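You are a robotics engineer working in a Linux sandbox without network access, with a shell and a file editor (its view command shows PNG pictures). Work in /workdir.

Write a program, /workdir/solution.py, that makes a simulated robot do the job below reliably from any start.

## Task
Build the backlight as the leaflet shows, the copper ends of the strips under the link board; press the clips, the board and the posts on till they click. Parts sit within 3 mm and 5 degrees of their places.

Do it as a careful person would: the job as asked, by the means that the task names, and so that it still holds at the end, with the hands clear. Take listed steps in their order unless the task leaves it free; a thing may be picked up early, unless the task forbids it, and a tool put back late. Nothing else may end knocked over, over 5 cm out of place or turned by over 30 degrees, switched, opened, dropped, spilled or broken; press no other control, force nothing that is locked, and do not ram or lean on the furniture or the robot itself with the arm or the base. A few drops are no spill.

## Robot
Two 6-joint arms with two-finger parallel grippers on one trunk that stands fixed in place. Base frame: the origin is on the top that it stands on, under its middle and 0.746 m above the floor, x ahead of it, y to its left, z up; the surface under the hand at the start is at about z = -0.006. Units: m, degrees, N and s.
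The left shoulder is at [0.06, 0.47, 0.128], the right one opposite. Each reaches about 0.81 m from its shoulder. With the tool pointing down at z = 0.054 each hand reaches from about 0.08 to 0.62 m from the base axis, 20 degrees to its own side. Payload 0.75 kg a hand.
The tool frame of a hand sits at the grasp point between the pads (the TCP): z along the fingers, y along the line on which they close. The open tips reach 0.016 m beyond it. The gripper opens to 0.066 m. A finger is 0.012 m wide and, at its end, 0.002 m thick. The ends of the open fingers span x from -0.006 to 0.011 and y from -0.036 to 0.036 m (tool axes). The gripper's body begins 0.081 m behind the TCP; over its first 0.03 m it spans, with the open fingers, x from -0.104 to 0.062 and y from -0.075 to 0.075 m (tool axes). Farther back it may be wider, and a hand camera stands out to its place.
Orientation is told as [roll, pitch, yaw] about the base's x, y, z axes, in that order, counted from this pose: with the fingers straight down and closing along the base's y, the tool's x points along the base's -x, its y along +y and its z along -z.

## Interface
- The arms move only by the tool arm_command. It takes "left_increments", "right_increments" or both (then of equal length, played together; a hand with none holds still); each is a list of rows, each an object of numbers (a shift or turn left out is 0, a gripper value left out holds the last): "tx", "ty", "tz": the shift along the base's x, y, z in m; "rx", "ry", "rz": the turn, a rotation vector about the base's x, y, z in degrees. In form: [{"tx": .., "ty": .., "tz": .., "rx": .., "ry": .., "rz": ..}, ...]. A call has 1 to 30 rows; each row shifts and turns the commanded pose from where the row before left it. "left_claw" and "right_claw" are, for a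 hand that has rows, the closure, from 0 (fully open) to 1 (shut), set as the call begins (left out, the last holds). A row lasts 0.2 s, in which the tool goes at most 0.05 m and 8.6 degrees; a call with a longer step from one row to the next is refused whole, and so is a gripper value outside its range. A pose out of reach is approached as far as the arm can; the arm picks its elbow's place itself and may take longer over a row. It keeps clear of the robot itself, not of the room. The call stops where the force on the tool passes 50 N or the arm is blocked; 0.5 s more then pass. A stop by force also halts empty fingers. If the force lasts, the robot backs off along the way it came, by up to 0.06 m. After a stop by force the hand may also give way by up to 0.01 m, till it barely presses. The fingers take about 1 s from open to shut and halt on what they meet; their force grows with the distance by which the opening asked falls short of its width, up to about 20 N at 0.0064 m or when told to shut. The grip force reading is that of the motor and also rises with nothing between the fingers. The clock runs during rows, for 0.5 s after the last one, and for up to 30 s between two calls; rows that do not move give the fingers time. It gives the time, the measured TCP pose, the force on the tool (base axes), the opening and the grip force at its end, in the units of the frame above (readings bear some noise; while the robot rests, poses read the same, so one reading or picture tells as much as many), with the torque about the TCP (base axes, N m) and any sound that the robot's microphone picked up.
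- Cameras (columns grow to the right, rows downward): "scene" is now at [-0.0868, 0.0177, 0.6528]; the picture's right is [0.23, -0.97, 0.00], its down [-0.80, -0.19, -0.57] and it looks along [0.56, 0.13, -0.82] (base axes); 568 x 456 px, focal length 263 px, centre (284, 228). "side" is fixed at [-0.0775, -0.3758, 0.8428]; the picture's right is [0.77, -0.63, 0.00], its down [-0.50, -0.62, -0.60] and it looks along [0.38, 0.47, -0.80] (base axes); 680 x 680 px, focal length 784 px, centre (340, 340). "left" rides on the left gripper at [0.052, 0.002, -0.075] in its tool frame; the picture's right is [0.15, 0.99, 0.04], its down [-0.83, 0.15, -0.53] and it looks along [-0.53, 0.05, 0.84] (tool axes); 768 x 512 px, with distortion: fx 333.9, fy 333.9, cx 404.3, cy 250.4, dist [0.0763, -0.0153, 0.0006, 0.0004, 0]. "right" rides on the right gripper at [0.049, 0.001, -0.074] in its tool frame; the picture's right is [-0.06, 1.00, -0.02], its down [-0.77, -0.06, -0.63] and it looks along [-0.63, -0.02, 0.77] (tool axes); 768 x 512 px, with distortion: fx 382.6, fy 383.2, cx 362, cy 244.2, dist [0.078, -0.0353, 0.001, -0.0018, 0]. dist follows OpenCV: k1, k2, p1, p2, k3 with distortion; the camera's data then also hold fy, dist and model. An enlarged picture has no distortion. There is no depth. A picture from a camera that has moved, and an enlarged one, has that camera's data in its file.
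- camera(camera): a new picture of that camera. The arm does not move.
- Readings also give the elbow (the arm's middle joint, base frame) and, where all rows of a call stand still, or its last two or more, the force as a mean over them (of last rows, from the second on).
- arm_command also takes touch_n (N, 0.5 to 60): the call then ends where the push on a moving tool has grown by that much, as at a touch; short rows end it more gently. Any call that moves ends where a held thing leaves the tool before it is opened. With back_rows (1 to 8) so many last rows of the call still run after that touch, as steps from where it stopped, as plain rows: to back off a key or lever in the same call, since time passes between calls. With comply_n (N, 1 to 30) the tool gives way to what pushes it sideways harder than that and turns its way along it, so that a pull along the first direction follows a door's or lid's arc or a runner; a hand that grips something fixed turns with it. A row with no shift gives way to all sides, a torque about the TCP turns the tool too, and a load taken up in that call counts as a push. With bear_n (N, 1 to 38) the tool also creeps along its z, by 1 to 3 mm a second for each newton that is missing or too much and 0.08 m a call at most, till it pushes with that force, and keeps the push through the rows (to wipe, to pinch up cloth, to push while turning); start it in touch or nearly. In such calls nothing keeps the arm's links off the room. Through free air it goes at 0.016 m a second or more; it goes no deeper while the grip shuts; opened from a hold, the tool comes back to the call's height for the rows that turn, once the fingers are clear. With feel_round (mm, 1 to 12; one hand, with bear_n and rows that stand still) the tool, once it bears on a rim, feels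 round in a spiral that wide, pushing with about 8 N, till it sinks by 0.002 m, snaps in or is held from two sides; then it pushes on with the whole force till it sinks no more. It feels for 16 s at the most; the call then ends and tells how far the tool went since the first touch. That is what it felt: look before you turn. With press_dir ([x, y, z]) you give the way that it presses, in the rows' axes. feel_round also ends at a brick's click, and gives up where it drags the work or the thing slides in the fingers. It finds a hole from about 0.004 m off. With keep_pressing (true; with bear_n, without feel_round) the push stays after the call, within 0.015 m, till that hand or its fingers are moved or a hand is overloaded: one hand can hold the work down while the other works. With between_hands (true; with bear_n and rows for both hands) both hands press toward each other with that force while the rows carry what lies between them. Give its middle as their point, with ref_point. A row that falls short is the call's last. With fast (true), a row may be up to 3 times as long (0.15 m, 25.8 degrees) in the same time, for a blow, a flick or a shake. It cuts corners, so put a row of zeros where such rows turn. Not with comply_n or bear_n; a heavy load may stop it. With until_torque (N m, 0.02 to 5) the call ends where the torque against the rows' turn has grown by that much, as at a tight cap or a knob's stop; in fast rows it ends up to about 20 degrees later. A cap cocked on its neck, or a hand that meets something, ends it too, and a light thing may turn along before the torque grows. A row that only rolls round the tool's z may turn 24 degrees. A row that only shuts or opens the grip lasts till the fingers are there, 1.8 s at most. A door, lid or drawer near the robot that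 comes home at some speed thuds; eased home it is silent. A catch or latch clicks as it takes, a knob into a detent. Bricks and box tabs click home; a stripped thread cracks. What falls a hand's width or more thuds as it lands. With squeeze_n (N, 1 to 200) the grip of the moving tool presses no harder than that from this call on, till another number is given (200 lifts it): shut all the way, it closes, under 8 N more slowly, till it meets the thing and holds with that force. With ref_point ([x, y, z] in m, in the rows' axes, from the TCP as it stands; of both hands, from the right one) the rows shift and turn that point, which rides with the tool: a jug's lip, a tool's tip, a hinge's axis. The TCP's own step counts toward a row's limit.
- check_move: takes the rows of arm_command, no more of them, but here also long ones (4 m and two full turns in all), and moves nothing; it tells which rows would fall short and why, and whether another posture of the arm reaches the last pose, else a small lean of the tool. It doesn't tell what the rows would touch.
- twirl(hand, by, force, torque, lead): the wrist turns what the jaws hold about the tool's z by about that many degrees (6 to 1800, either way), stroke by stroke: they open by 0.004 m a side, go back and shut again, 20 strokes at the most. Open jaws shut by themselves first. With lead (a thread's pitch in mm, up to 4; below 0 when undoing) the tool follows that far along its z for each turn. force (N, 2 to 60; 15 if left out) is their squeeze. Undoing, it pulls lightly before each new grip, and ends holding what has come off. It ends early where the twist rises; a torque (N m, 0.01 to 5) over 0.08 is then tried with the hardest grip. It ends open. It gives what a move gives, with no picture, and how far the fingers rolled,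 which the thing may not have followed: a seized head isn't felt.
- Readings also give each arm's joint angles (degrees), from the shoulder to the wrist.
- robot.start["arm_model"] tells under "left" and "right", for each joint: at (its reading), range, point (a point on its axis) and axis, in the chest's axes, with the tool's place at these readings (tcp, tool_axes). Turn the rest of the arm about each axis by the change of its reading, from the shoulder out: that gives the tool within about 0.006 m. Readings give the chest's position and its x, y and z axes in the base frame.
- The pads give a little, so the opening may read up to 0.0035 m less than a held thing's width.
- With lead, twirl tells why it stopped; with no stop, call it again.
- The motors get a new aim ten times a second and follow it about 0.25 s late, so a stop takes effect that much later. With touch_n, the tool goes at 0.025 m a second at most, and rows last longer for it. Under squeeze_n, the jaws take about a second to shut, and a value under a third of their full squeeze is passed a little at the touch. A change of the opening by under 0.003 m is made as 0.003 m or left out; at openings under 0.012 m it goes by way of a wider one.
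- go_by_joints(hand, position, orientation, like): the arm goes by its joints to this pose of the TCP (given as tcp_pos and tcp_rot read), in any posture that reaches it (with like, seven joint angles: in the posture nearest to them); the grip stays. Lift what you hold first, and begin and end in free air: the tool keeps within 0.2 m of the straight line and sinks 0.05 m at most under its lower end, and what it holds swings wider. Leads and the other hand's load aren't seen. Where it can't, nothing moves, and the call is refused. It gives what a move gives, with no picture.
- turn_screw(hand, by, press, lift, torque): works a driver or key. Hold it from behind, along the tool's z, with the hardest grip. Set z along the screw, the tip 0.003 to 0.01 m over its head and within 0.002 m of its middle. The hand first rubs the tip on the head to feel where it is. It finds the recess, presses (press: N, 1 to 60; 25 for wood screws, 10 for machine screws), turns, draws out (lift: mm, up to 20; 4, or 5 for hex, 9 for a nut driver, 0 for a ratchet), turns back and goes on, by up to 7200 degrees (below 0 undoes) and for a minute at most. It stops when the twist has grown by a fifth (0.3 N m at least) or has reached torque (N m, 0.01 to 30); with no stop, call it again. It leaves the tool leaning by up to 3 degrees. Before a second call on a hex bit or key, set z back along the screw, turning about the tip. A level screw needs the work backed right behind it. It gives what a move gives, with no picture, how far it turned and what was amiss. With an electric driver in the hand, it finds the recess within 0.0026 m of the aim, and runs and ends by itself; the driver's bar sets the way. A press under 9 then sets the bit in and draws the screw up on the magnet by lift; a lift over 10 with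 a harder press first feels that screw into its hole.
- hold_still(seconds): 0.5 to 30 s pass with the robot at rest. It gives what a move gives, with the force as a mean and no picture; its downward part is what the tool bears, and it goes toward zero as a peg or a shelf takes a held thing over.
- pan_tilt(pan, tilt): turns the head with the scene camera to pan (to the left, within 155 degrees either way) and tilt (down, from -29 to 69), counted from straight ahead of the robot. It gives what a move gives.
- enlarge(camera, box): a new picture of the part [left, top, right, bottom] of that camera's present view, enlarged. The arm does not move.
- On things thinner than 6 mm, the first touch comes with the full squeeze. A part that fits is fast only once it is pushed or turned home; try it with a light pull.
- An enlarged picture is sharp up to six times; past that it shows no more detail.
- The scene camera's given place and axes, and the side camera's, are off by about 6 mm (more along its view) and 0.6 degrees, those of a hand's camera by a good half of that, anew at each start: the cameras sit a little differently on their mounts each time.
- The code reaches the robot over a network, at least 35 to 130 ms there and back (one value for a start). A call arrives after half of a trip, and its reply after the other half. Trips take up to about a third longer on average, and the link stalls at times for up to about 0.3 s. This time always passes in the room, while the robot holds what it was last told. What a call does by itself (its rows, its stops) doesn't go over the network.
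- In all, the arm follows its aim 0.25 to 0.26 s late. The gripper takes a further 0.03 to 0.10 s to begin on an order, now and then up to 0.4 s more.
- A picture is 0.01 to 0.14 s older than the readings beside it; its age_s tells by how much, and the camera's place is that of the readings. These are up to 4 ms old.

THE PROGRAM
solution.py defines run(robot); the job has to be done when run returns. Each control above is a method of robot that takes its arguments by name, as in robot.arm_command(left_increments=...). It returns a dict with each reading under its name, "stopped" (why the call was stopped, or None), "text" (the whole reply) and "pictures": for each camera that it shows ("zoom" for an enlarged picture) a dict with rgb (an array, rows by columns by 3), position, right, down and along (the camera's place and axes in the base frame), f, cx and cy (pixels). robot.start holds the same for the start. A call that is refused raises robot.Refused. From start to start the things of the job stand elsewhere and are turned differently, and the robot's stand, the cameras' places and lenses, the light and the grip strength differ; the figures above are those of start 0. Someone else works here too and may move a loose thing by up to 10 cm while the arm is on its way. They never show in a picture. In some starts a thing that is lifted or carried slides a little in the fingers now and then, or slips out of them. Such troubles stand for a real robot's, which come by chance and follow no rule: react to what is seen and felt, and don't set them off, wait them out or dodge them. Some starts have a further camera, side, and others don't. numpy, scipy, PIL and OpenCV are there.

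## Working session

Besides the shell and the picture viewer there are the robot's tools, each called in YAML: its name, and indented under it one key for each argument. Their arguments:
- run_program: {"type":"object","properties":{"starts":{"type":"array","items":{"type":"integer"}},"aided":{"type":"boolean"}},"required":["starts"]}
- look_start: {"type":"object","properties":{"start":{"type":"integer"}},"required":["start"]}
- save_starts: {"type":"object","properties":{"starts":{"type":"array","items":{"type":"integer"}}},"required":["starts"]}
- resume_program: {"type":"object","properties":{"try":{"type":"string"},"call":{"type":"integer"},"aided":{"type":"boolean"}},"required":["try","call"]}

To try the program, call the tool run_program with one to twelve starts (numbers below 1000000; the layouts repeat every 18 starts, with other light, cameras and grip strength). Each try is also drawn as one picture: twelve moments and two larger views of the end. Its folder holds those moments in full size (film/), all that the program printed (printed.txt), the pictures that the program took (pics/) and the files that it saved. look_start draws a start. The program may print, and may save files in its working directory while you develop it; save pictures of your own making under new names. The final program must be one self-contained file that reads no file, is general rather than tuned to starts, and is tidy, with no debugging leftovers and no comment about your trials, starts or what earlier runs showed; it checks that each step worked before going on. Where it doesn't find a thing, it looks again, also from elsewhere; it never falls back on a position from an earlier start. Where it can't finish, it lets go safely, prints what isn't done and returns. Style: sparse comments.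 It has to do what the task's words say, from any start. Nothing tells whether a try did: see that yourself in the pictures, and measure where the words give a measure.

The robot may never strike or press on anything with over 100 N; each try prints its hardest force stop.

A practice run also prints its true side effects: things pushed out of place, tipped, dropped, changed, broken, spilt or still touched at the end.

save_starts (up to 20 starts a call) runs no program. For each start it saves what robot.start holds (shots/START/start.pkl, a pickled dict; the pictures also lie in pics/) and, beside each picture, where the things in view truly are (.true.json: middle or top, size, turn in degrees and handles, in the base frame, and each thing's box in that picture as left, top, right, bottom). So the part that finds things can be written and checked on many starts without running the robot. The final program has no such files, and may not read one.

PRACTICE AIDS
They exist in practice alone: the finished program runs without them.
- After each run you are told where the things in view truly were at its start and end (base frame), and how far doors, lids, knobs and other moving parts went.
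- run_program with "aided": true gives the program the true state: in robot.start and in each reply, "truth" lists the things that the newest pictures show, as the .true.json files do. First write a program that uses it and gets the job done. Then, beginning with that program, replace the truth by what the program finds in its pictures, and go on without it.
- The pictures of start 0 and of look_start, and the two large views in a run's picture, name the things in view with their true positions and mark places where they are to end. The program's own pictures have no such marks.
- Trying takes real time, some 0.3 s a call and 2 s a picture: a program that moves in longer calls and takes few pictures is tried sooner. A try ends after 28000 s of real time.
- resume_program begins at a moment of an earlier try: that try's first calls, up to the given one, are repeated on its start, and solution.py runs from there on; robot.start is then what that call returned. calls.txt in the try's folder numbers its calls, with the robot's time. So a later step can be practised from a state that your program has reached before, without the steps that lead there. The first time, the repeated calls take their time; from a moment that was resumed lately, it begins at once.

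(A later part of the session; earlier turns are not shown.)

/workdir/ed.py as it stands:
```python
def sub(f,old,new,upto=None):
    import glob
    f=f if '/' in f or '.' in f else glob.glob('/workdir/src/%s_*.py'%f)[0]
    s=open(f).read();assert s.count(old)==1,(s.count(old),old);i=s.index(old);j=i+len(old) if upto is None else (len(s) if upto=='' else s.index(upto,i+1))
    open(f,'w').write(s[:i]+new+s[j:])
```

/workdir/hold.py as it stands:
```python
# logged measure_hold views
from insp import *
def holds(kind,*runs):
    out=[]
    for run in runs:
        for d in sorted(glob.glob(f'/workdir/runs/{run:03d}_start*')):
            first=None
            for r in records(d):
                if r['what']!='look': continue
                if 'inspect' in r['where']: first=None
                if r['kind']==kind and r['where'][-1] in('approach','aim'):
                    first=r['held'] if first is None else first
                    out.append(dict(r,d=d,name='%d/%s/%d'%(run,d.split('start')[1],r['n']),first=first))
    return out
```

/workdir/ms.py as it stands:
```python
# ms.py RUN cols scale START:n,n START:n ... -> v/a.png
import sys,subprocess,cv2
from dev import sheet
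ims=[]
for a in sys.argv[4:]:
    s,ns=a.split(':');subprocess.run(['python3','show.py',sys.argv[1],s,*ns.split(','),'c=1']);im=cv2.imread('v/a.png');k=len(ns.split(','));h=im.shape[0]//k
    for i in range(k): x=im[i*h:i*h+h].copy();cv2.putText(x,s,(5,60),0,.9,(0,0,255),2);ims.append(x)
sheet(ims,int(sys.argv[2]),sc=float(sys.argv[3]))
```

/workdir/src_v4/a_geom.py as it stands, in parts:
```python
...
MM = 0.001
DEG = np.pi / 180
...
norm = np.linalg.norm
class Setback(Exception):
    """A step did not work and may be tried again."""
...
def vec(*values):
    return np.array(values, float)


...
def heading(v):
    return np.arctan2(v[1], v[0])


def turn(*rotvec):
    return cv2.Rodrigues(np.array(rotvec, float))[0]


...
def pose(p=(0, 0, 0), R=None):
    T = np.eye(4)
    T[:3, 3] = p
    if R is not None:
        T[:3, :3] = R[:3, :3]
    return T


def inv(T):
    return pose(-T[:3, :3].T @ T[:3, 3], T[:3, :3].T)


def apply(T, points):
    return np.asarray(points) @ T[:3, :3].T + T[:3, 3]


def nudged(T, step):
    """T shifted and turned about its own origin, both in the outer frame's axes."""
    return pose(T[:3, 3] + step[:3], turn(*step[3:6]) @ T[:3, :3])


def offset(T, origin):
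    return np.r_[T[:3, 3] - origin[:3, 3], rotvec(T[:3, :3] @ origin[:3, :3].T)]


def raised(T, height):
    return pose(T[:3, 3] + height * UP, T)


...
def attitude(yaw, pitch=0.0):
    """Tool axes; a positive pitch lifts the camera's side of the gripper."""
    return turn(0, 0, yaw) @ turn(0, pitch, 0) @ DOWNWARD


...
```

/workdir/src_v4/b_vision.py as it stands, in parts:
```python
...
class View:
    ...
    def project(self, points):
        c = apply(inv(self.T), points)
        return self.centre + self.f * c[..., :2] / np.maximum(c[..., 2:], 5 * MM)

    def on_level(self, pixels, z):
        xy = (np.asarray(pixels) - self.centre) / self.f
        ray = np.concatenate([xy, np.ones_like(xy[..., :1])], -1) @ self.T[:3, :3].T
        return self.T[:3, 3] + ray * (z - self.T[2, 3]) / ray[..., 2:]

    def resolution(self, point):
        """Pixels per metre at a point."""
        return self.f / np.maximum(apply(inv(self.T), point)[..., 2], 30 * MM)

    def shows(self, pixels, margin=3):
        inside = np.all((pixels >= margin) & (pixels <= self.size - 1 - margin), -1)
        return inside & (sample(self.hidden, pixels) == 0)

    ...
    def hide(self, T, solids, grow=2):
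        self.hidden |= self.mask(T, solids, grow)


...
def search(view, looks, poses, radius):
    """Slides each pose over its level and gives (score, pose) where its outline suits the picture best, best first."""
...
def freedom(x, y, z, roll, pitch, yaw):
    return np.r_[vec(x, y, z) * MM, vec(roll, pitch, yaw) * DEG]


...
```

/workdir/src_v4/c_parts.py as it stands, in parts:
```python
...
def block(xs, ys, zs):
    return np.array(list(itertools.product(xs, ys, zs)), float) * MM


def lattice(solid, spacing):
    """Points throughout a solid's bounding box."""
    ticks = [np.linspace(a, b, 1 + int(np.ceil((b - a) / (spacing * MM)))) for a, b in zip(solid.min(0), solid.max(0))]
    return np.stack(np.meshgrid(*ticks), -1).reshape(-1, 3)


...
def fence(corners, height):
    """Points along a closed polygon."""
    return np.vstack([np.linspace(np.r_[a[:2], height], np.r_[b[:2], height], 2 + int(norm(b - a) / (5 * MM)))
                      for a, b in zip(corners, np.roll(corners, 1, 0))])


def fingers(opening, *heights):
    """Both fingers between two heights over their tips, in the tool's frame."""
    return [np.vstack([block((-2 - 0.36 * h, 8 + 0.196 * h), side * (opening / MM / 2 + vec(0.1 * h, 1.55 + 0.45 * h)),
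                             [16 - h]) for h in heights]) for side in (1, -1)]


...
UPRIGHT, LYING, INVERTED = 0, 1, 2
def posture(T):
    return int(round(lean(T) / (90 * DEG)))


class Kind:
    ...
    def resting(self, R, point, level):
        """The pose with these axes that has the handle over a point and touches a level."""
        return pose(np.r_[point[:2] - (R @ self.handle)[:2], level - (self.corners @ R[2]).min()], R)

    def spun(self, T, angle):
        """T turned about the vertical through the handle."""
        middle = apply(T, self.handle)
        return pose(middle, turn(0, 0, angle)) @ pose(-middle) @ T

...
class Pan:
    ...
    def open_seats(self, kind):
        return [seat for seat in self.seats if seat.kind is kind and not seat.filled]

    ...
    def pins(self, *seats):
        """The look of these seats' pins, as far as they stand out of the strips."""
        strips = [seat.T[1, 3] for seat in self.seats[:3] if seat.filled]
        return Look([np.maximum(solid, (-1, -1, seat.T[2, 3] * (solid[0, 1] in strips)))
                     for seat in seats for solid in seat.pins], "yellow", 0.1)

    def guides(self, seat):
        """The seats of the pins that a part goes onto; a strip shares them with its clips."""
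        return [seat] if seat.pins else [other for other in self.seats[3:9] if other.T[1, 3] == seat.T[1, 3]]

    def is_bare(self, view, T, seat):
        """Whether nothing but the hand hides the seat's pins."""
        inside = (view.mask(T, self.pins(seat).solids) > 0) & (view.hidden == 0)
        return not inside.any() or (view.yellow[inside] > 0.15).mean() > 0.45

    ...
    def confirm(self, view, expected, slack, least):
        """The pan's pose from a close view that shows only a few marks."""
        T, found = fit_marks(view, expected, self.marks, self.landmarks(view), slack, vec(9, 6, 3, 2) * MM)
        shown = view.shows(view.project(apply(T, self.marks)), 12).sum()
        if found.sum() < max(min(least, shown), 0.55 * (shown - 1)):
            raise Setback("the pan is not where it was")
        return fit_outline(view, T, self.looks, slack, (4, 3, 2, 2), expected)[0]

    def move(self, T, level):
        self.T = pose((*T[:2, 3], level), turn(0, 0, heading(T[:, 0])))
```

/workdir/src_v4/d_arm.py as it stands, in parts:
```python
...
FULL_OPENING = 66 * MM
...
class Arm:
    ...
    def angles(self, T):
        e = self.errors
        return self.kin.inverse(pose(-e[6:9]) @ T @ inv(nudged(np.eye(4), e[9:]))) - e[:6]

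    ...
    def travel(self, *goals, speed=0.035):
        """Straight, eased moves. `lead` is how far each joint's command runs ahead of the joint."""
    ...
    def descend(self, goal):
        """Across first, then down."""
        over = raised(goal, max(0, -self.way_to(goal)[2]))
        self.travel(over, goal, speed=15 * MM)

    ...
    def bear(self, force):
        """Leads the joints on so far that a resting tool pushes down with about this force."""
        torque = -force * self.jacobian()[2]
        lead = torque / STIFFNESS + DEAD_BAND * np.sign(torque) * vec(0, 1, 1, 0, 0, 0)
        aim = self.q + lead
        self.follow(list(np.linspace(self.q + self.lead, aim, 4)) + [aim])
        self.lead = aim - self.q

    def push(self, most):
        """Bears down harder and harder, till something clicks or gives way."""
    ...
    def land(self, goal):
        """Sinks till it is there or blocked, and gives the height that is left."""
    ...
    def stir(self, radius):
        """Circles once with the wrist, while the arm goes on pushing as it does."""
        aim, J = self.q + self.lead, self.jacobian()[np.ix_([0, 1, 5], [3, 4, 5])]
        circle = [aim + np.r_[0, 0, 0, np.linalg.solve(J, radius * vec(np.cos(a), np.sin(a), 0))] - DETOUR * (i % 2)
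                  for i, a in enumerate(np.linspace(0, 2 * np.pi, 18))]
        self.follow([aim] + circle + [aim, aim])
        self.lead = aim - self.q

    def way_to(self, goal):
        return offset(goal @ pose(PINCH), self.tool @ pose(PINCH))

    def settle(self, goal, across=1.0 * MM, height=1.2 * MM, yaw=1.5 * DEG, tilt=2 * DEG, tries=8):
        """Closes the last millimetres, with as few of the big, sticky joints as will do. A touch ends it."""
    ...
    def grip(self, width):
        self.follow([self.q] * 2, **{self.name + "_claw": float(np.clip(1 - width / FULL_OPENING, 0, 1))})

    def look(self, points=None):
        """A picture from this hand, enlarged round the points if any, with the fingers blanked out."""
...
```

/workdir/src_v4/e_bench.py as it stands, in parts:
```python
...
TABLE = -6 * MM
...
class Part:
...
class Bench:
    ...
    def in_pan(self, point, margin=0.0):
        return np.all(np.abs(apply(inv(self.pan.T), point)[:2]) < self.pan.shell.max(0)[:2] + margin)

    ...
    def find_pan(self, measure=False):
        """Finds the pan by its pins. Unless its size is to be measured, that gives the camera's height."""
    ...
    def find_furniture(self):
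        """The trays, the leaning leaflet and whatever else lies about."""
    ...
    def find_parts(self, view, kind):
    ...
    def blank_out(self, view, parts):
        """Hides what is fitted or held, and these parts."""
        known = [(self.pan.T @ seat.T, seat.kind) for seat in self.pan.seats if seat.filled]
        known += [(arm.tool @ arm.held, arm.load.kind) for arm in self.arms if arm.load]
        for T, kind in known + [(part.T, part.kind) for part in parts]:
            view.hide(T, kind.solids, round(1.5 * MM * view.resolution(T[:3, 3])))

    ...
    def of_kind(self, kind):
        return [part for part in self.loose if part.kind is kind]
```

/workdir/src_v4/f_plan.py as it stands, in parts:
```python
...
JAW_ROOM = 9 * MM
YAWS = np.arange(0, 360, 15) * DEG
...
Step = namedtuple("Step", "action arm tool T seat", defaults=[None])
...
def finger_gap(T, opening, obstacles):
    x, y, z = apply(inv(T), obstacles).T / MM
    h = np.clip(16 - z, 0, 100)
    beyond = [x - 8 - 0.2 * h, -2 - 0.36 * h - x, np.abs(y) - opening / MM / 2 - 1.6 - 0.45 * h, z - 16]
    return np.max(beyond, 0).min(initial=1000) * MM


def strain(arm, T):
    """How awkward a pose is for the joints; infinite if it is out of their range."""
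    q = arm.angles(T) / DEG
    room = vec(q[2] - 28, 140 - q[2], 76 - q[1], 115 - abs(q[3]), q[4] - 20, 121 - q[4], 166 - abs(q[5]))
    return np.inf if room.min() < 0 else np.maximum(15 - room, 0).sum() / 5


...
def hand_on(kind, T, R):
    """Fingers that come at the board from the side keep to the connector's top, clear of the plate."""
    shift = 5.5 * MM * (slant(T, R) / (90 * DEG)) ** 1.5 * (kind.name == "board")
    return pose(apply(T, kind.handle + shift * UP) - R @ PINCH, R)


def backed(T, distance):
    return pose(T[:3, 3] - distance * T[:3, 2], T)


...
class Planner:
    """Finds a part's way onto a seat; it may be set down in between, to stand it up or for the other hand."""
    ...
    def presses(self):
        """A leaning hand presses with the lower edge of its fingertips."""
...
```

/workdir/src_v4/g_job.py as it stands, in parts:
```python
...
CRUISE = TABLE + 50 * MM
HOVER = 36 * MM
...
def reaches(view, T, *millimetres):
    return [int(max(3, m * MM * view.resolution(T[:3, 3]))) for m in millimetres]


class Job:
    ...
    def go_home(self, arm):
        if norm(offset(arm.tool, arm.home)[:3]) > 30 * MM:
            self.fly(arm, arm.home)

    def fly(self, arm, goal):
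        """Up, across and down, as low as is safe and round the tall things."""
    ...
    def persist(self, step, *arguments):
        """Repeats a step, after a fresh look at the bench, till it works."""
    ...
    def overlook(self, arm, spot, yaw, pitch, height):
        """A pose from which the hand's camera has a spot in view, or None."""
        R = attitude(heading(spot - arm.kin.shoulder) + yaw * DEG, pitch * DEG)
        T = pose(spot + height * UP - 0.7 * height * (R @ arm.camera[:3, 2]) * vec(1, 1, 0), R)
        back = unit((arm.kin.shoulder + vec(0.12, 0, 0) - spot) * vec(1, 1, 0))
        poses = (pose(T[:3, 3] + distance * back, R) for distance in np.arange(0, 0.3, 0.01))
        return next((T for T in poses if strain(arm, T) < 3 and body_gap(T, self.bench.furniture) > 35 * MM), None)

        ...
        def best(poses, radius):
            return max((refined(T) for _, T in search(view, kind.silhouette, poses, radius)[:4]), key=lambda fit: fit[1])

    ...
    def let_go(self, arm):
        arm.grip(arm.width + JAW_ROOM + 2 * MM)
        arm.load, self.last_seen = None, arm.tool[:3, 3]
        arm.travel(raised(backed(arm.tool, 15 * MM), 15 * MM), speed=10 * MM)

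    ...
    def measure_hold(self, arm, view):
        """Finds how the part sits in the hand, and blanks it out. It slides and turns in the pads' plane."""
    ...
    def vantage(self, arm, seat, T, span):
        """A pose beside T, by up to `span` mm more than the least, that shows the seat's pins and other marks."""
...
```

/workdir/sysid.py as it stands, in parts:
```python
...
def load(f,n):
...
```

```bash
cd /workdir && cat > /tmp/p.py <<'EOF'
from ed import sub
# parts
sub('c','self.failures = 0','self.failures = self.presses = 0')
sub('c','max(min(least, shown), 0.55 * (shown - 1))','max(min(least, shown), 0.55 * (shown - 1))')
sub('c','''    def attitudes(self''','''    def match(self, view, poses, radius):
        """The pose near one of these that a close view bears out best, and the share of its outline that shows."""
        def refined(T):
            tilt = 0.3 if self.round and posture(T) != LYING else 2
            return fit_outline(view, T, self.silhouette, freedom(3, 3, 1, tilt, tilt, 5),
                               reaches(view, T, 2.5, 1.5, 1, 0.6, 0.6))

        fits = [refined(T) for _, T in search(view, self.silhouette, poses, radius)[:4]]
        return refined(max(fits, key=lambda fit: fit[1])[0])

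    def attitudes(self''')
sub('g','def reaches(','',upto='class Job')
sub('b','def fit_outline(','''def reaches(view, T, *millimetres):
    return [int(max(3, m * MM * view.resolution(T[:3, 3]))) for m in millimetres]


def fit_outline(''')
# arm
sub('d','def push(self, most):','def push(self, most, give):')
sub('d','[:3]) > 3 * MM:\n                break\n            self.bear(force)','[:3]) > give:\n                break\n            self.bear(force)')
# bench
sub('e','((0, 720), [-740]), ((0, 720), [740]), ([720], (-740, 740))','((0, 720), [-620]), ((0, 720), [720]), ([720], (-620, 720))')
sub('e','''    def level(self''','''    def levels(self, point, kind):
        """Heights on which a loose part may rest there, the likeliest first."""
        if kind.name == "strip":
            heights = (13, 0, 7, 20, 26)
        elif self.in_pan(point):
            heights = (7, 15)
        else:
            heights = [4 * any(cv2.pointPolygonTest(tray, tuple(point[:2] / MM), False) > 0 for tray in self.trays)]
        return TABLE + vec(*heights) * MM * self.pan.scale

''',upto='    def find_pan')
sub('e','''        return [kind.resting(R, point, self.level(point, kind)) for R in kind.attitudes(yaws)]
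''','''        return [kind.resting(R, view.on_level(view.project(point), level + kind.handle[2]), level)
                for R in kind.attitudes(yaws) for level in self.levels(point, kind)]
''')
sub('e','''    def blank_out(self''','''    def blank_out(self, view, kind):
        """Hides what is held, and what is fitted and could pass for a part of this kind."""
        known = [(arm.tool @ arm.held, arm.load.kind.solids) for arm in self.arms if arm.load]
        for seat in self.pan.seats:
            if seat.filled and (seat.kind is kind or kind.name == "post"):
                bar = seat.kind.name == "strip" and kind.round
                known.append((self.pan.T @ seat.T, seat.kind.solids[bar:]))
        for T, solids in known:
            view.hide(T, solids, round(1.5 * MM * view.resolution(T[:3, 3])))

    def trust(self, part):
        """A part's score, less something for each time that going there was in vain."""
        return part.score - 0.12 * sum(norm(point - part.middle) < 12 * MM for point in self.phantoms)

    def survey(self):
        """Looks for everything anew; the hands must be at home. What lies loose in the pan has moved with it."""
        held, before = [arm.load for arm in self.arms if arm.load], self.pan.T
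        seen = [part for part in self.loose if self.in_pan(part.middle) and part not in held]
        self.find_pan()
        self.find_furniture()
        for part in seen:
            part.T = self.pan.T @ inv(before) @ part.T
        strip, clip, board, post = self.pan.kinds
        for y in (-0.235, 0.07, 0.4):
            view = self.view(vec(0.32, y, 0), (0.25, 0.235))
            for kind in filter(self.pan.open_seats, (strip, board, clip, post)):
                seen += [part for part in self.find_parts(view, kind)
                         if part.score > 0.68 or kind is not post or not self.in_pan(part.middle, 10 * MM)]
        self.loose = held
        for part in sorted(seen, key=lambda part: part.kind.round - self.trust(part)):
            taken = any(norm(apply(other.T, other.kind.corners) - part.middle, axis=1).min() < 6 * MM
                        or norm(other.middle - part.middle) < 10 * MM for other in self.loose)
            wanted = len(self.of_kind(part.kind)) < len(self.pan.open_seats(part.kind))
            if wanted and not taken and self.trust(part) > (0.45 if part.kind.round else 0.25):
                self.loose.append(part)

''',upto='    def of_kind')
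sub('e','''        detail = view.resolution(view.on_level(view.size / 2, TABLE))
''','''        self.blank_out(view, kind)
        detail = view.resolution(view.on_level(view.size / 2, TABLE))
''')
# planner
sub('f','''def slant(''','''def stretch(arm, T):
    """The cost of fine work with a nearly straight arm, which follows small steps badly."""
    return 0.6 * max(62 - min(arm.angles(P)[2] for P in (T, T @ pose((-11 * MM, 0, 0)))) / DEG, 0)


def slant(''')
sub('f','''        self.obstacles = bench.obstacles(part, *self.seats)
''','''        self.obstacles, self.all_but_pins = bench.obstacles(part), bench.obstacles(part, *self.seats)
''')
sub('f','def cost(self, arm, tool):','def cost(self, arm, tool, fine=False):')
sub('f','''        cost = max(cost, strain(arm, backed(tool, 30 * MM)))
        near = self.obstacles[np.abs(self.obstacles - backed''','''        cost = max(cost, strain(arm, backed(tool, 30 * MM))) + stretch(arm, tool) * (1 if fine else 0.25)
        obstacles = self.all_but_pins if fine else self.obstacles
        near = obstacles[np.abs(obstacles - backed''')
sub('f','''            yield self.cost(arm, tool) + 10 * pitch + 1 + 8 * outward + 2 * seat.failures, Step("fit", arm, tool, T, seat)
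''','''            cost = self.cost(arm, tool, True) + 10 * pitch + 1 + 8 * outward + 2 * seat.failures
            yield cost, Step("fit", arm, tool, T, seat)
''')
sub('f','self.cost(arm, tool) + abs(pitch) / 3','self.cost(arm, tool, True) + abs(pitch) / 3')
sub('f','''                landing, T = (self''','''                level = min(self.bench.levels(spot, self.kind))
                landing, T = (self.kind.resting(attitude(yaw, angle * DEG) @ held[:3, :3], spot, level)
''',upto='                              for angle in')
# job
sub('g','PATIENCE = 8','PATIENCE = 10')
sub('g','''            self.go_home(arm)
        self.bench.survey()
''','''            place = arm.tool[:3, 3]
            self.go_home(arm)
            if arm.load and arm.width < arm.load.kind.width - 8 * MM:
                self.bench.loose.remove(arm.load)
                arm.load, self.last_seen = None, place
        self.bench.survey()
''')
sub('g','''            for arm in self.arms:
                if arm.load and arm.width''','',upto='        raise reason')
sub('g','''        bench = self.bench
        spots = lattice''','''        spots = lattice(block((200, 440), (-360, 440), [0]), 160)
        for spot in [self.last_seen * vec(1, 1, 0)] + sorted(spots, key=lambda spot: norm(spot - self.last_seen)):
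            arm = self.arms[int(spot[1] < 0)]
            T = self.overlook(arm, spot, 0, 20, 0.11)
            if T is None:
                continue
            self.fly(arm, T)
            arm.grip(FULL_OPENING)
            found = sorted(self.bench.find_parts(arm.look(), kind), key=self.bench.trust, reverse=True)
            for part in found[:3]:
                if self.bench.trust(part) > 0.3 and self.inspect(arm, part):
                    self.bench.loose.append(part)
                    return
        raise Setback(f"no loose {kind.name} is to be found")

    def inspect(self, arm, part):
        """Finds a part exactly, from close by. Tells whether it is there."""
        kind = part.kind
        view = arm.look(part.middle + block((-40, 40), (-40, 40), [0]) if kind.round else None)
        spins = np.arange(-3, 3.1, 1) if not kind.round else (-7, 0, 7) if posture(part.T) == LYING else (0,)
        T, share = kind.match(view, [kind.spun(part.T, a * DEG) for a in spins], 14 * MM)
        if share < 0.85:
            yaws = YAWS if kind.round else heading(part.T[:, 1]) + vec(-92, -90, -88) * DEG
            other = kind.match(view, [kind.resting(R, part.middle, level) for R in kind.attitudes(yaws, True)
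                                      for level in self.bench.levels(part.middle, kind)], 22 * MM)
            T, share = other if other[1] > share + 0.1 else (T, share)
        if share < (0.58 if kind.round else 0.5):
            self.bench.phantoms.append(part.middle)
            return False
        part.T, part.score = T, share
        return True

    def seize(self, arm, part, tool, side):
        """Shuts the fingers on a part. Where something is in their way, the hand edges aside, taking the part along."""
        arm.travel(backed(tool, HOVER), backed(tool, 13 * MM), speed=10 * MM)
        arm.settle(backed(tool, 13 * MM), across=1.5 * MM, height=3 * MM, tilt=1.5 * DEG)
        rim = TABLE + TRAY_RIM - apply(tool, np.vstack(fingers(arm.width, 0)))[:, 2].min()
        for shift in vec(0, 3, 10) * MM:
            goal = tool @ pose((0, side * shift, 0))
            if shift:
                lift = max(rim, -arm.way_to(goal)[2]) + 1.5 * MM
                for T in (tool, goal):
                    arm.settle(raised(T, lift), across=2 * MM, height=1 * MM, tilt=4 * DEG, tries=3)
            arm.settle(goal, across=1.2 * MM, height=1 * MM, yaw=1 * DEG, tilt=3 * DEG, tries=5)
            if norm(arm.way_to(goal)[:2]) < 3 * MM and -arm.way_to(goal)[2] < 2.5 * MM + shift / 7:
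                held = inv(tool) @ part.T
                arm.held = nudged(held, offset(inv(arm.tool) @ part.T, held) * vec(1, 0, 1, 0, 1, 0))
                arm.grip(0)
                if -5 * MM < arm.width - part.kind.width < 0.5 * MM:
                    return True
                arm.grip(part.kind.width + JAW_ROOM)
        return False

    def take(self, part, step):
        arm, kind, bench = step.arm, part.kind, self.bench
        bench.misses.append(step.tool)
        arm.grip(kind.width + (JAW_ROOM if kind.round else 30 * MM))
        self.fly(arm, backed(step.tool, HOVER))
        if not self.inspect(arm, part):
            raise Setback(f"the {kind.name} is not where it was seen")
        astray = bench.in_pan(part.middle) and norm(part.middle - apply(step.T, kind.handle)) > 5 * MM
        if astray or part.T[:3, 2] @ step.T[:3, 2] < np.cos(25 * DEG):
            return
        axis = 2 if kind.round else 1
        spin = heading(part.T[:, axis]) - heading(step.T[:, axis]) if norm(step.T[:2, axis]) > 0.7 else 0
        tool = hand_on(kind, part.T, turn(0, 0, spin) @ step.tool[:3, :3])
        if not kind.round:
            arm.grip(kind.width + JAW_ROOM)
        obstacles = bench.obstacles(part)
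        side = max((1, -1), key=lambda y: finger_gap(step.tool @ pose(vec(0, 14 * y, 9) * MM), arm.width, obstacles))
        if self.seize(arm, part, tool, side):
            arm.load, part.fumbles = part, 0
            bench.misses.pop()
        arm.travel(raised(arm.tool, 25 * MM), speed=10 * MM)
        if not arm.load or arm.width < kind.width - 5 * MM:
            raise Setback(f"the fingers did not get the {kind.name}")
        self.measure_hold(arm, arm.look(apply(arm.tool, block((-22, 22), (-22, 22), (-12, 30))) if kind.round else None))

''',upto='    def let_go')
sub('e','TABLE = -6 * MM\n','TABLE = -6 * MM\nTRAY_RIM = 9 * MM\n')
sub('e','fence(tray * MM, TABLE + 9 * MM)','fence(tray * MM, TABLE + TRAY_RIM)')
sub('g','''        if other_share > share + 0.1:
''','''        if other_share > max(share + 0.12, 0.62):
''')
sub('g','for spin in spins], 6 * MM)[:6]','for spin in spins], 8 * MM)[:6]')
sub('g','''        view.hide(T, kind.solids, 3)
        view.T = camera
        if share > 0.4:
            arm.held = inv(pads) @ T
''','''        view.T = camera
        if share > 0.45:
            arm.held = inv(pads) @ T
''')
sub('g','in the hand, and blanks it out. It slides','in the hand. It slides')
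sub('g','''    def approach(self''','''    def check_pan(self, arm, view, expected, slack, least):
        """The pan's pose as this hand has it."""
        if arm.load:
            view.hide(arm.tool @ arm.held, arm.load.kind.solids, 4)
        pan = self.pan.confirm(view, expected, slack, least)
        self.pan.move(pan, self.pan.T[2, 3])
        return pan

    def approach(self, arm, seat, T):
        """Looks at a seat from above. Gives the view and the pan's pose."""
        self.fly(arm, self.vantage(arm, seat, T, 48))
        view = arm.look()
        return view, self.check_pan(arm, view, self.pan.T, freedom(4, 4, 2, 0.4, 0.4, 1), 2)

    def aim(self, arm, seat, pan, place):
        """Looks at the part and the pins from close by, and corrects the pan's pose."""
        kind = seat.kind
        hover = self.vantage(arm, seat, raised(pan @ place @ inv(arm.held), kind.stroke + 8 * MM), 0 if kind.round else 15)
        arm.descend(hover)
        arm.settle(hover, across=2 * MM, height=2 * MM, tilt=1 * DEG)
        view = arm.look((pan @ place)[:3, 3] + block((-30, 30), (-30, 30), (0, 30)) if kind.round else None)
        self.measure_hold(arm, view)
        if norm(offset(pan @ place @ inv(arm.held), hover)[3:]) > 9 * DEG:
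            raise Setback(f"the {kind.name} has turned in the fingers")
        view.hide(arm.tool @ arm.held, kind.solids, 3)
        if not kind.round:
            pan = self.pan.confirm(view, pan, freedom(2, 2, 0.7, 0.2, 0.2, 0.3), 1)
        if seat.pins:
            pan, share = fit_outline(view, pan, [self.pan.pins(seat)], freedom(3, 3, 0.3, 0.01, 0.01, 0.01),
                                     reaches(view, pan @ place, 3, 2, 1, 0.6, 0.6))
            if share < 0.4:
                raise Setback("a pin is not where it was")
        return pan

    def engage(self, arm, seated, kind):
        """Lowers the part over its pins, circling ever wider while it rests on them. Tells whether it went down."""
        over = raised(seated, kind.stroke + 2.5 * MM)
        arm.settle(raised(over, 5 * MM), across=2 * MM, height=3 * MM, tilt=1.5 * DEG)
        arm.settle(over, across=0.6 * MM, yaw=(2 if kind.round else 0.2) * DEG)
        for radius in (1 * MM, 2 * MM):
            if arm.land(seated) < 2.5 * MM:
                return True
            arm.stir(radius)
        return arm.land(seated) < (2.5 if kind.name == "strip" else 3.8) * MM

    def is_seated(self, view, seat, pan):
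        kind, T = seat.kind, pan @ seat.T
        if any(self.pan.is_bare(view, pan, guide) == (guide is seat) for guide in self.pan.guides(seat)):
            return False
        _, found = search(view, kind.looks, [T], 3 * MM)[0]
        found, share = fit_outline(view, found, kind.looks, freedom(2, 2, 0.5, 0.5, 0.5, 1), reaches(view, T, 1.5, 1, 0.6), T)
        clear = share > (0.3 if kind.name == "post" else 0.45)
        return clear and norm(apply(found, kind.corners) - apply(T, kind.corners), axis=1).max() < 3 * MM

    def fit(self, part, step):
        arm, kind, seat, place = step.arm, part.kind, step.seat, inv(self.pan.T) @ step.T
        seat.failures += 1
        view, pan = self.approach(arm, seat, raised(step.tool, CRUISE - step.T[2, 3]))
        if seat.pins and not self.pan.is_bare(view, pan, seat):
            seat.filled = self.is_seated(view, seat, pan)
            raise Setback(f"something covers the pins for a {kind.name}")
        arm.clicks = 0
        for _ in range(2):
            pan = self.aim(arm, seat, pan, place)
            down = self.engage(arm, pan @ place @ inv(arm.held), kind)
            pan = self.check_pan(arm, arm.look(), pan, freedom(3, 3, 0.3, 0.1, 0.1, 0.3), 0)
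            if arm.clicks or down and norm(offset(arm.tool @ arm.held, pan @ place)[:2]) < 4 * MM:
                break
            arm.travel(raised(arm.tool, 12 * MM), speed=10 * MM)
        else:
            part.fumbles += 1
            raise Setback(f"the {kind.name} does not go onto its pins")
        arm.push(13 if seat.pins else 0, 2.5 * MM)
        seat.filled = True
        self.bench.loose.remove(part)
        self.let_go(arm)
        seat.home = arm.clicks > 0

    def press(self, arm, tool):
        """Presses with shut fingertips, which take a post's spike between them. Tells whether it clicked."""
        arm.clicks = 0
        arm.grip(2 * JAW_ROOM)
        arm.descend(raised(tool, 9 * MM))
        arm.settle(raised(tool, 4.5 * MM), across=0.7 * MM, yaw=4 * DEG, tilt=1.5 * DEG)
        arm.grip(0)
        with contextlib.suppress(Setback):
            if arm.land(tool) < 7 * MM:
                arm.push(38, 6 * MM)
        self.let_go(arm)
        return arm.clicks > 0

    def secure(self, seat):
        """Makes sure that a part sits on its pins, and presses it home if it has yet to click."""
        part = Part(seat.kind, self.pan.T @ seat.T, 0.55)
        cost, step = min(Planner(self.bench, part).presses(), key=lambda option: option[0])
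        if cost == np.inf:
            raise Setback(f"no hand can press the {seat.kind.name}")
        arm, place = step.arm, inv(self.pan.T) @ step.tool
        arm.grip(seat.kind.width + 30 * MM)
        view, pan = self.approach(arm, seat, raised(step.tool, CRUISE + 18 * MM - step.tool[2, 3]))
        if not self.is_seated(view, seat, pan):
            seat.filled = False
            self.bench.loose.append(part)
        elif not seat.pins or self.press(arm, pan @ place):
            seat.home = True
        else:
            self.bench.misses.append(step.tool)
            seat.presses += 1
            if seat.presses < 5:
                raise Setback(f"the {seat.kind.name} does not click")
            print(f"A {seat.kind.name} is pressed down on its pins, but was not heard to click.")
            seat.home = True

''',upto='    def choose')
sub('g','''        if best[0] == np.inf:
''','''        if best[0] == np.inf:
            self.bench.phantoms += [part.middle for part in parts]
''')
sub('g','''        self.persist(self.take_stock)
        for kind in self.pan.kinds:
''','''        for kind in self.pan.kinds:
            self.persist(self.take_stock)
''')
sub('f','''            tried = sum(norm(offset(tool, miss) / freedom(15, 15, 15, 8, 8, 40)) < 1 for miss in self.bench.misses)
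''','')
sub('f','self.cost(arm, tool) + 4 * tried','self.cost(arm, tool) + 4 * self.tried(tool)')
sub('f','''    def takes(self''','''    def tried(self, tool):
        return sum(norm(offset(tool, miss) / freedom(15, 15, 15, 8, 8, 40)) < 1 for miss in self.bench.misses)

    def takes(self''')
sub('f','''            yield self.cost(arm, tool, True) + abs(pitch) / 3 + way, Step("press", arm, tool, self.part.T)''','''            cost = self.cost(arm, tool, True) + abs(pitch) / 3 + way + 4 * self.tried(tool)
            yield cost, Step("press", arm, tool, self.part.T)''')
EOF
python3 -c "exec(open('/tmp/p.py').read())" && grep -n "doubt\|\.level(" src/*.py; python3 t17.py 13 | cut -c1-110 & python3 t18.py 13 30 32 43 41; wait
```

```text
30 49 want 15 got 15 b71 c83 c83 c83 c83 c83 c82 p81 p80 p79 p76 p68 s87 s85 s80 | rest p55! p50! p52! c55 c53
30 1204 want 1 got 0 | rest p55! p58! p56! p52! p53! p50! p50! p50! p51! p59! p53! p53! p57! p51! p57!
31 49 want 15 got 15 b75 c83 c83 c82 c82 c80 c73 p81 p81 p78 p75 p70 s85 s85 s83 | rest p59! p50! p50! p51! p6
32 50 want 15 got 15 b83 c85 c85 c84 c84 c84 c84 p86 p84 p80 p79 p59 s86 s86 s83 | rest p56! s30 p63! p50 p56!
32 98 want 14 got 14 b83 c85 c85 c84 c84 c84 c84 p86 p84 p79 p79 p59 s87 s84 | rest p56! p61! p52 p55 p65! p55
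33 50 want 15 got 15 b80 c84 c83 c83 c83 c82 c73 p84 p84 p83 p82 p75 s83 s83 s81 | rest p54! p59! p51! p63! p5
33 861 want 0 got 0 | rest
34 50 want 15 got 15 b82 c84 c84 c84 c83 c82 c81 p81 p80 p74 p69 p68 s84 s83 s82 | rest p56! p50! p58! p56! p5
35 49 want 15 got 15 b82 c84 c83 c83 c82 c82 c82 p82 p82 p81 p79 p53 s86 s84 s84 | rest p53! p51! p58! p50 p53
35 570 want 1 got 0 | rest p52! p52! p50! p51! p50! p52!
37 49 want 15 got 15 b67 c84 c83 c83 c83 c83 c80 p80 p75 p71 p71 p70 s87 s85 s85 | rest p50
37 298 want 9 got 9 b67 c84 c83 c80 p79 p77 p72 p71 p70 | rest p61! p55!
39 49 want 15 got 15 b85 c83 c82 c82 c82 c82 c81 p84 p82 p80 p77 p77 s84 s82 s81 | rest p61! p50! p53 p60! p54
41 49 want 15 got 15 b86 c84 c84 c83 c83 c83 c83 p83 p77 p75 p73 p68 s86 s84 s83 | rest p50! p56! p53! p50! p5
41 744 want 1 got 1 p69 | rest p50! p50! p53! p55! p51!
43 49 want 15 got 15 b75 c84 c84 c83 c83 c83 c82 p82 p78 p78 p78 p73 s86 s85 s84 | rest p58! p53! p62! p57! p6
43 457 want 13 got 12 b73 c84 c84 c83 c83 c83 c82 p83 p79 p78 p76 p72 | rest p52! p60! p52! p55! p56! p63! p68
44 49 want 15 got 15 b82 c84 c84 c84 c83 c83 c82 p80 p80 p79 p75 p69 s84 s84 s83 | rest p51! p50! p52 p52
44 691 want 1 got 1 p72 | rest p50! p51! p52! p51! p54!
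46 49 want 15 got 15 b70 c83 c83 c83 c83 c83 c81 p84 p83 p81 p79 p69 s83 s82 s82 | rest p53! p54! p52! p58! p5
46 578 want 1 got 1 p82 | rest p52! p56! p51! p50 p50! p52! p56! p51! p55!
30 89s s0:L0 s0:L3 s0:L14 c0:R0 c0:R3 c0:R6 c0:R7L0 c0:R7L0 c1:R10L0 b0:R6L0 p1:R16R10L0 p0:R2 p1:R10L0 p1:R22R10R2 p1:R12L4
32 54s s0:L1 s0:L4 s0:L1 c0:R2 c0:R5 c0:R10L4 c0:R10L4 c0:R10L4 c0:R10L4 b0:R11L5 p1:R11L3 p1:R14R3 p1:L17L8L0 p1:R30L3 p1:R13L4
41 48s s0:L0 s0:L1 s0:L1 c0:R0 c0:R2 c0:R0 c0:R9L1 c0:R9L1 c0:R9L1 b0:R8L0 p0:R0 p1:R10R0 p1:R13R3 p1:R19L4 p1:R30L11L0
43 53s s0:L42 s0:L47 s0:L0 c0:R0 c0:R5 c0:L6 c0:R9 c0:L7 c0:R10L4 b1:R15L7 p0:R2 p1:R11L3 p1:R16L10L0 p1:R11L3 p1:R27L4
```

```bash
cd /workdir && ls && wc -l src/*.py
```

```text
ba.py
ba2.py
build.py
dev.py
dump.py
dump2.py
ed.py
errmodel.py
exp
fingermodel.py
fits.py
g.sh
hold.py
insp.py
jl.py
lay.py
mont.py
ms.py
panmodel.py
partmodel.py
pics
runs
sb.py
shots
show.py
solution.py
src
src_v1
src_v2
src_v3
src_v4
st.py
start0
steps.py
sysid.py
sysid2.py
sysid3.py
sysid4.py
sysid5.py
sysid6.py
t1.py
t10.py
t11.py
t12.py
t13.py
t14.py
t15.py
t16.py
t17.py
t18.py
t2.py
t3.py
t4.py
t5.py
t6.py
t7.py
t8.py
t9.py
v
  118 src/a_geom.py
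  240 src/b_vision.py
  219 src/c_parts.py
  205 src/d_arm.py
  224 src/e_bench.py
  172 src/f_plan.py
  452 src/g_job.py
 1630 total
```

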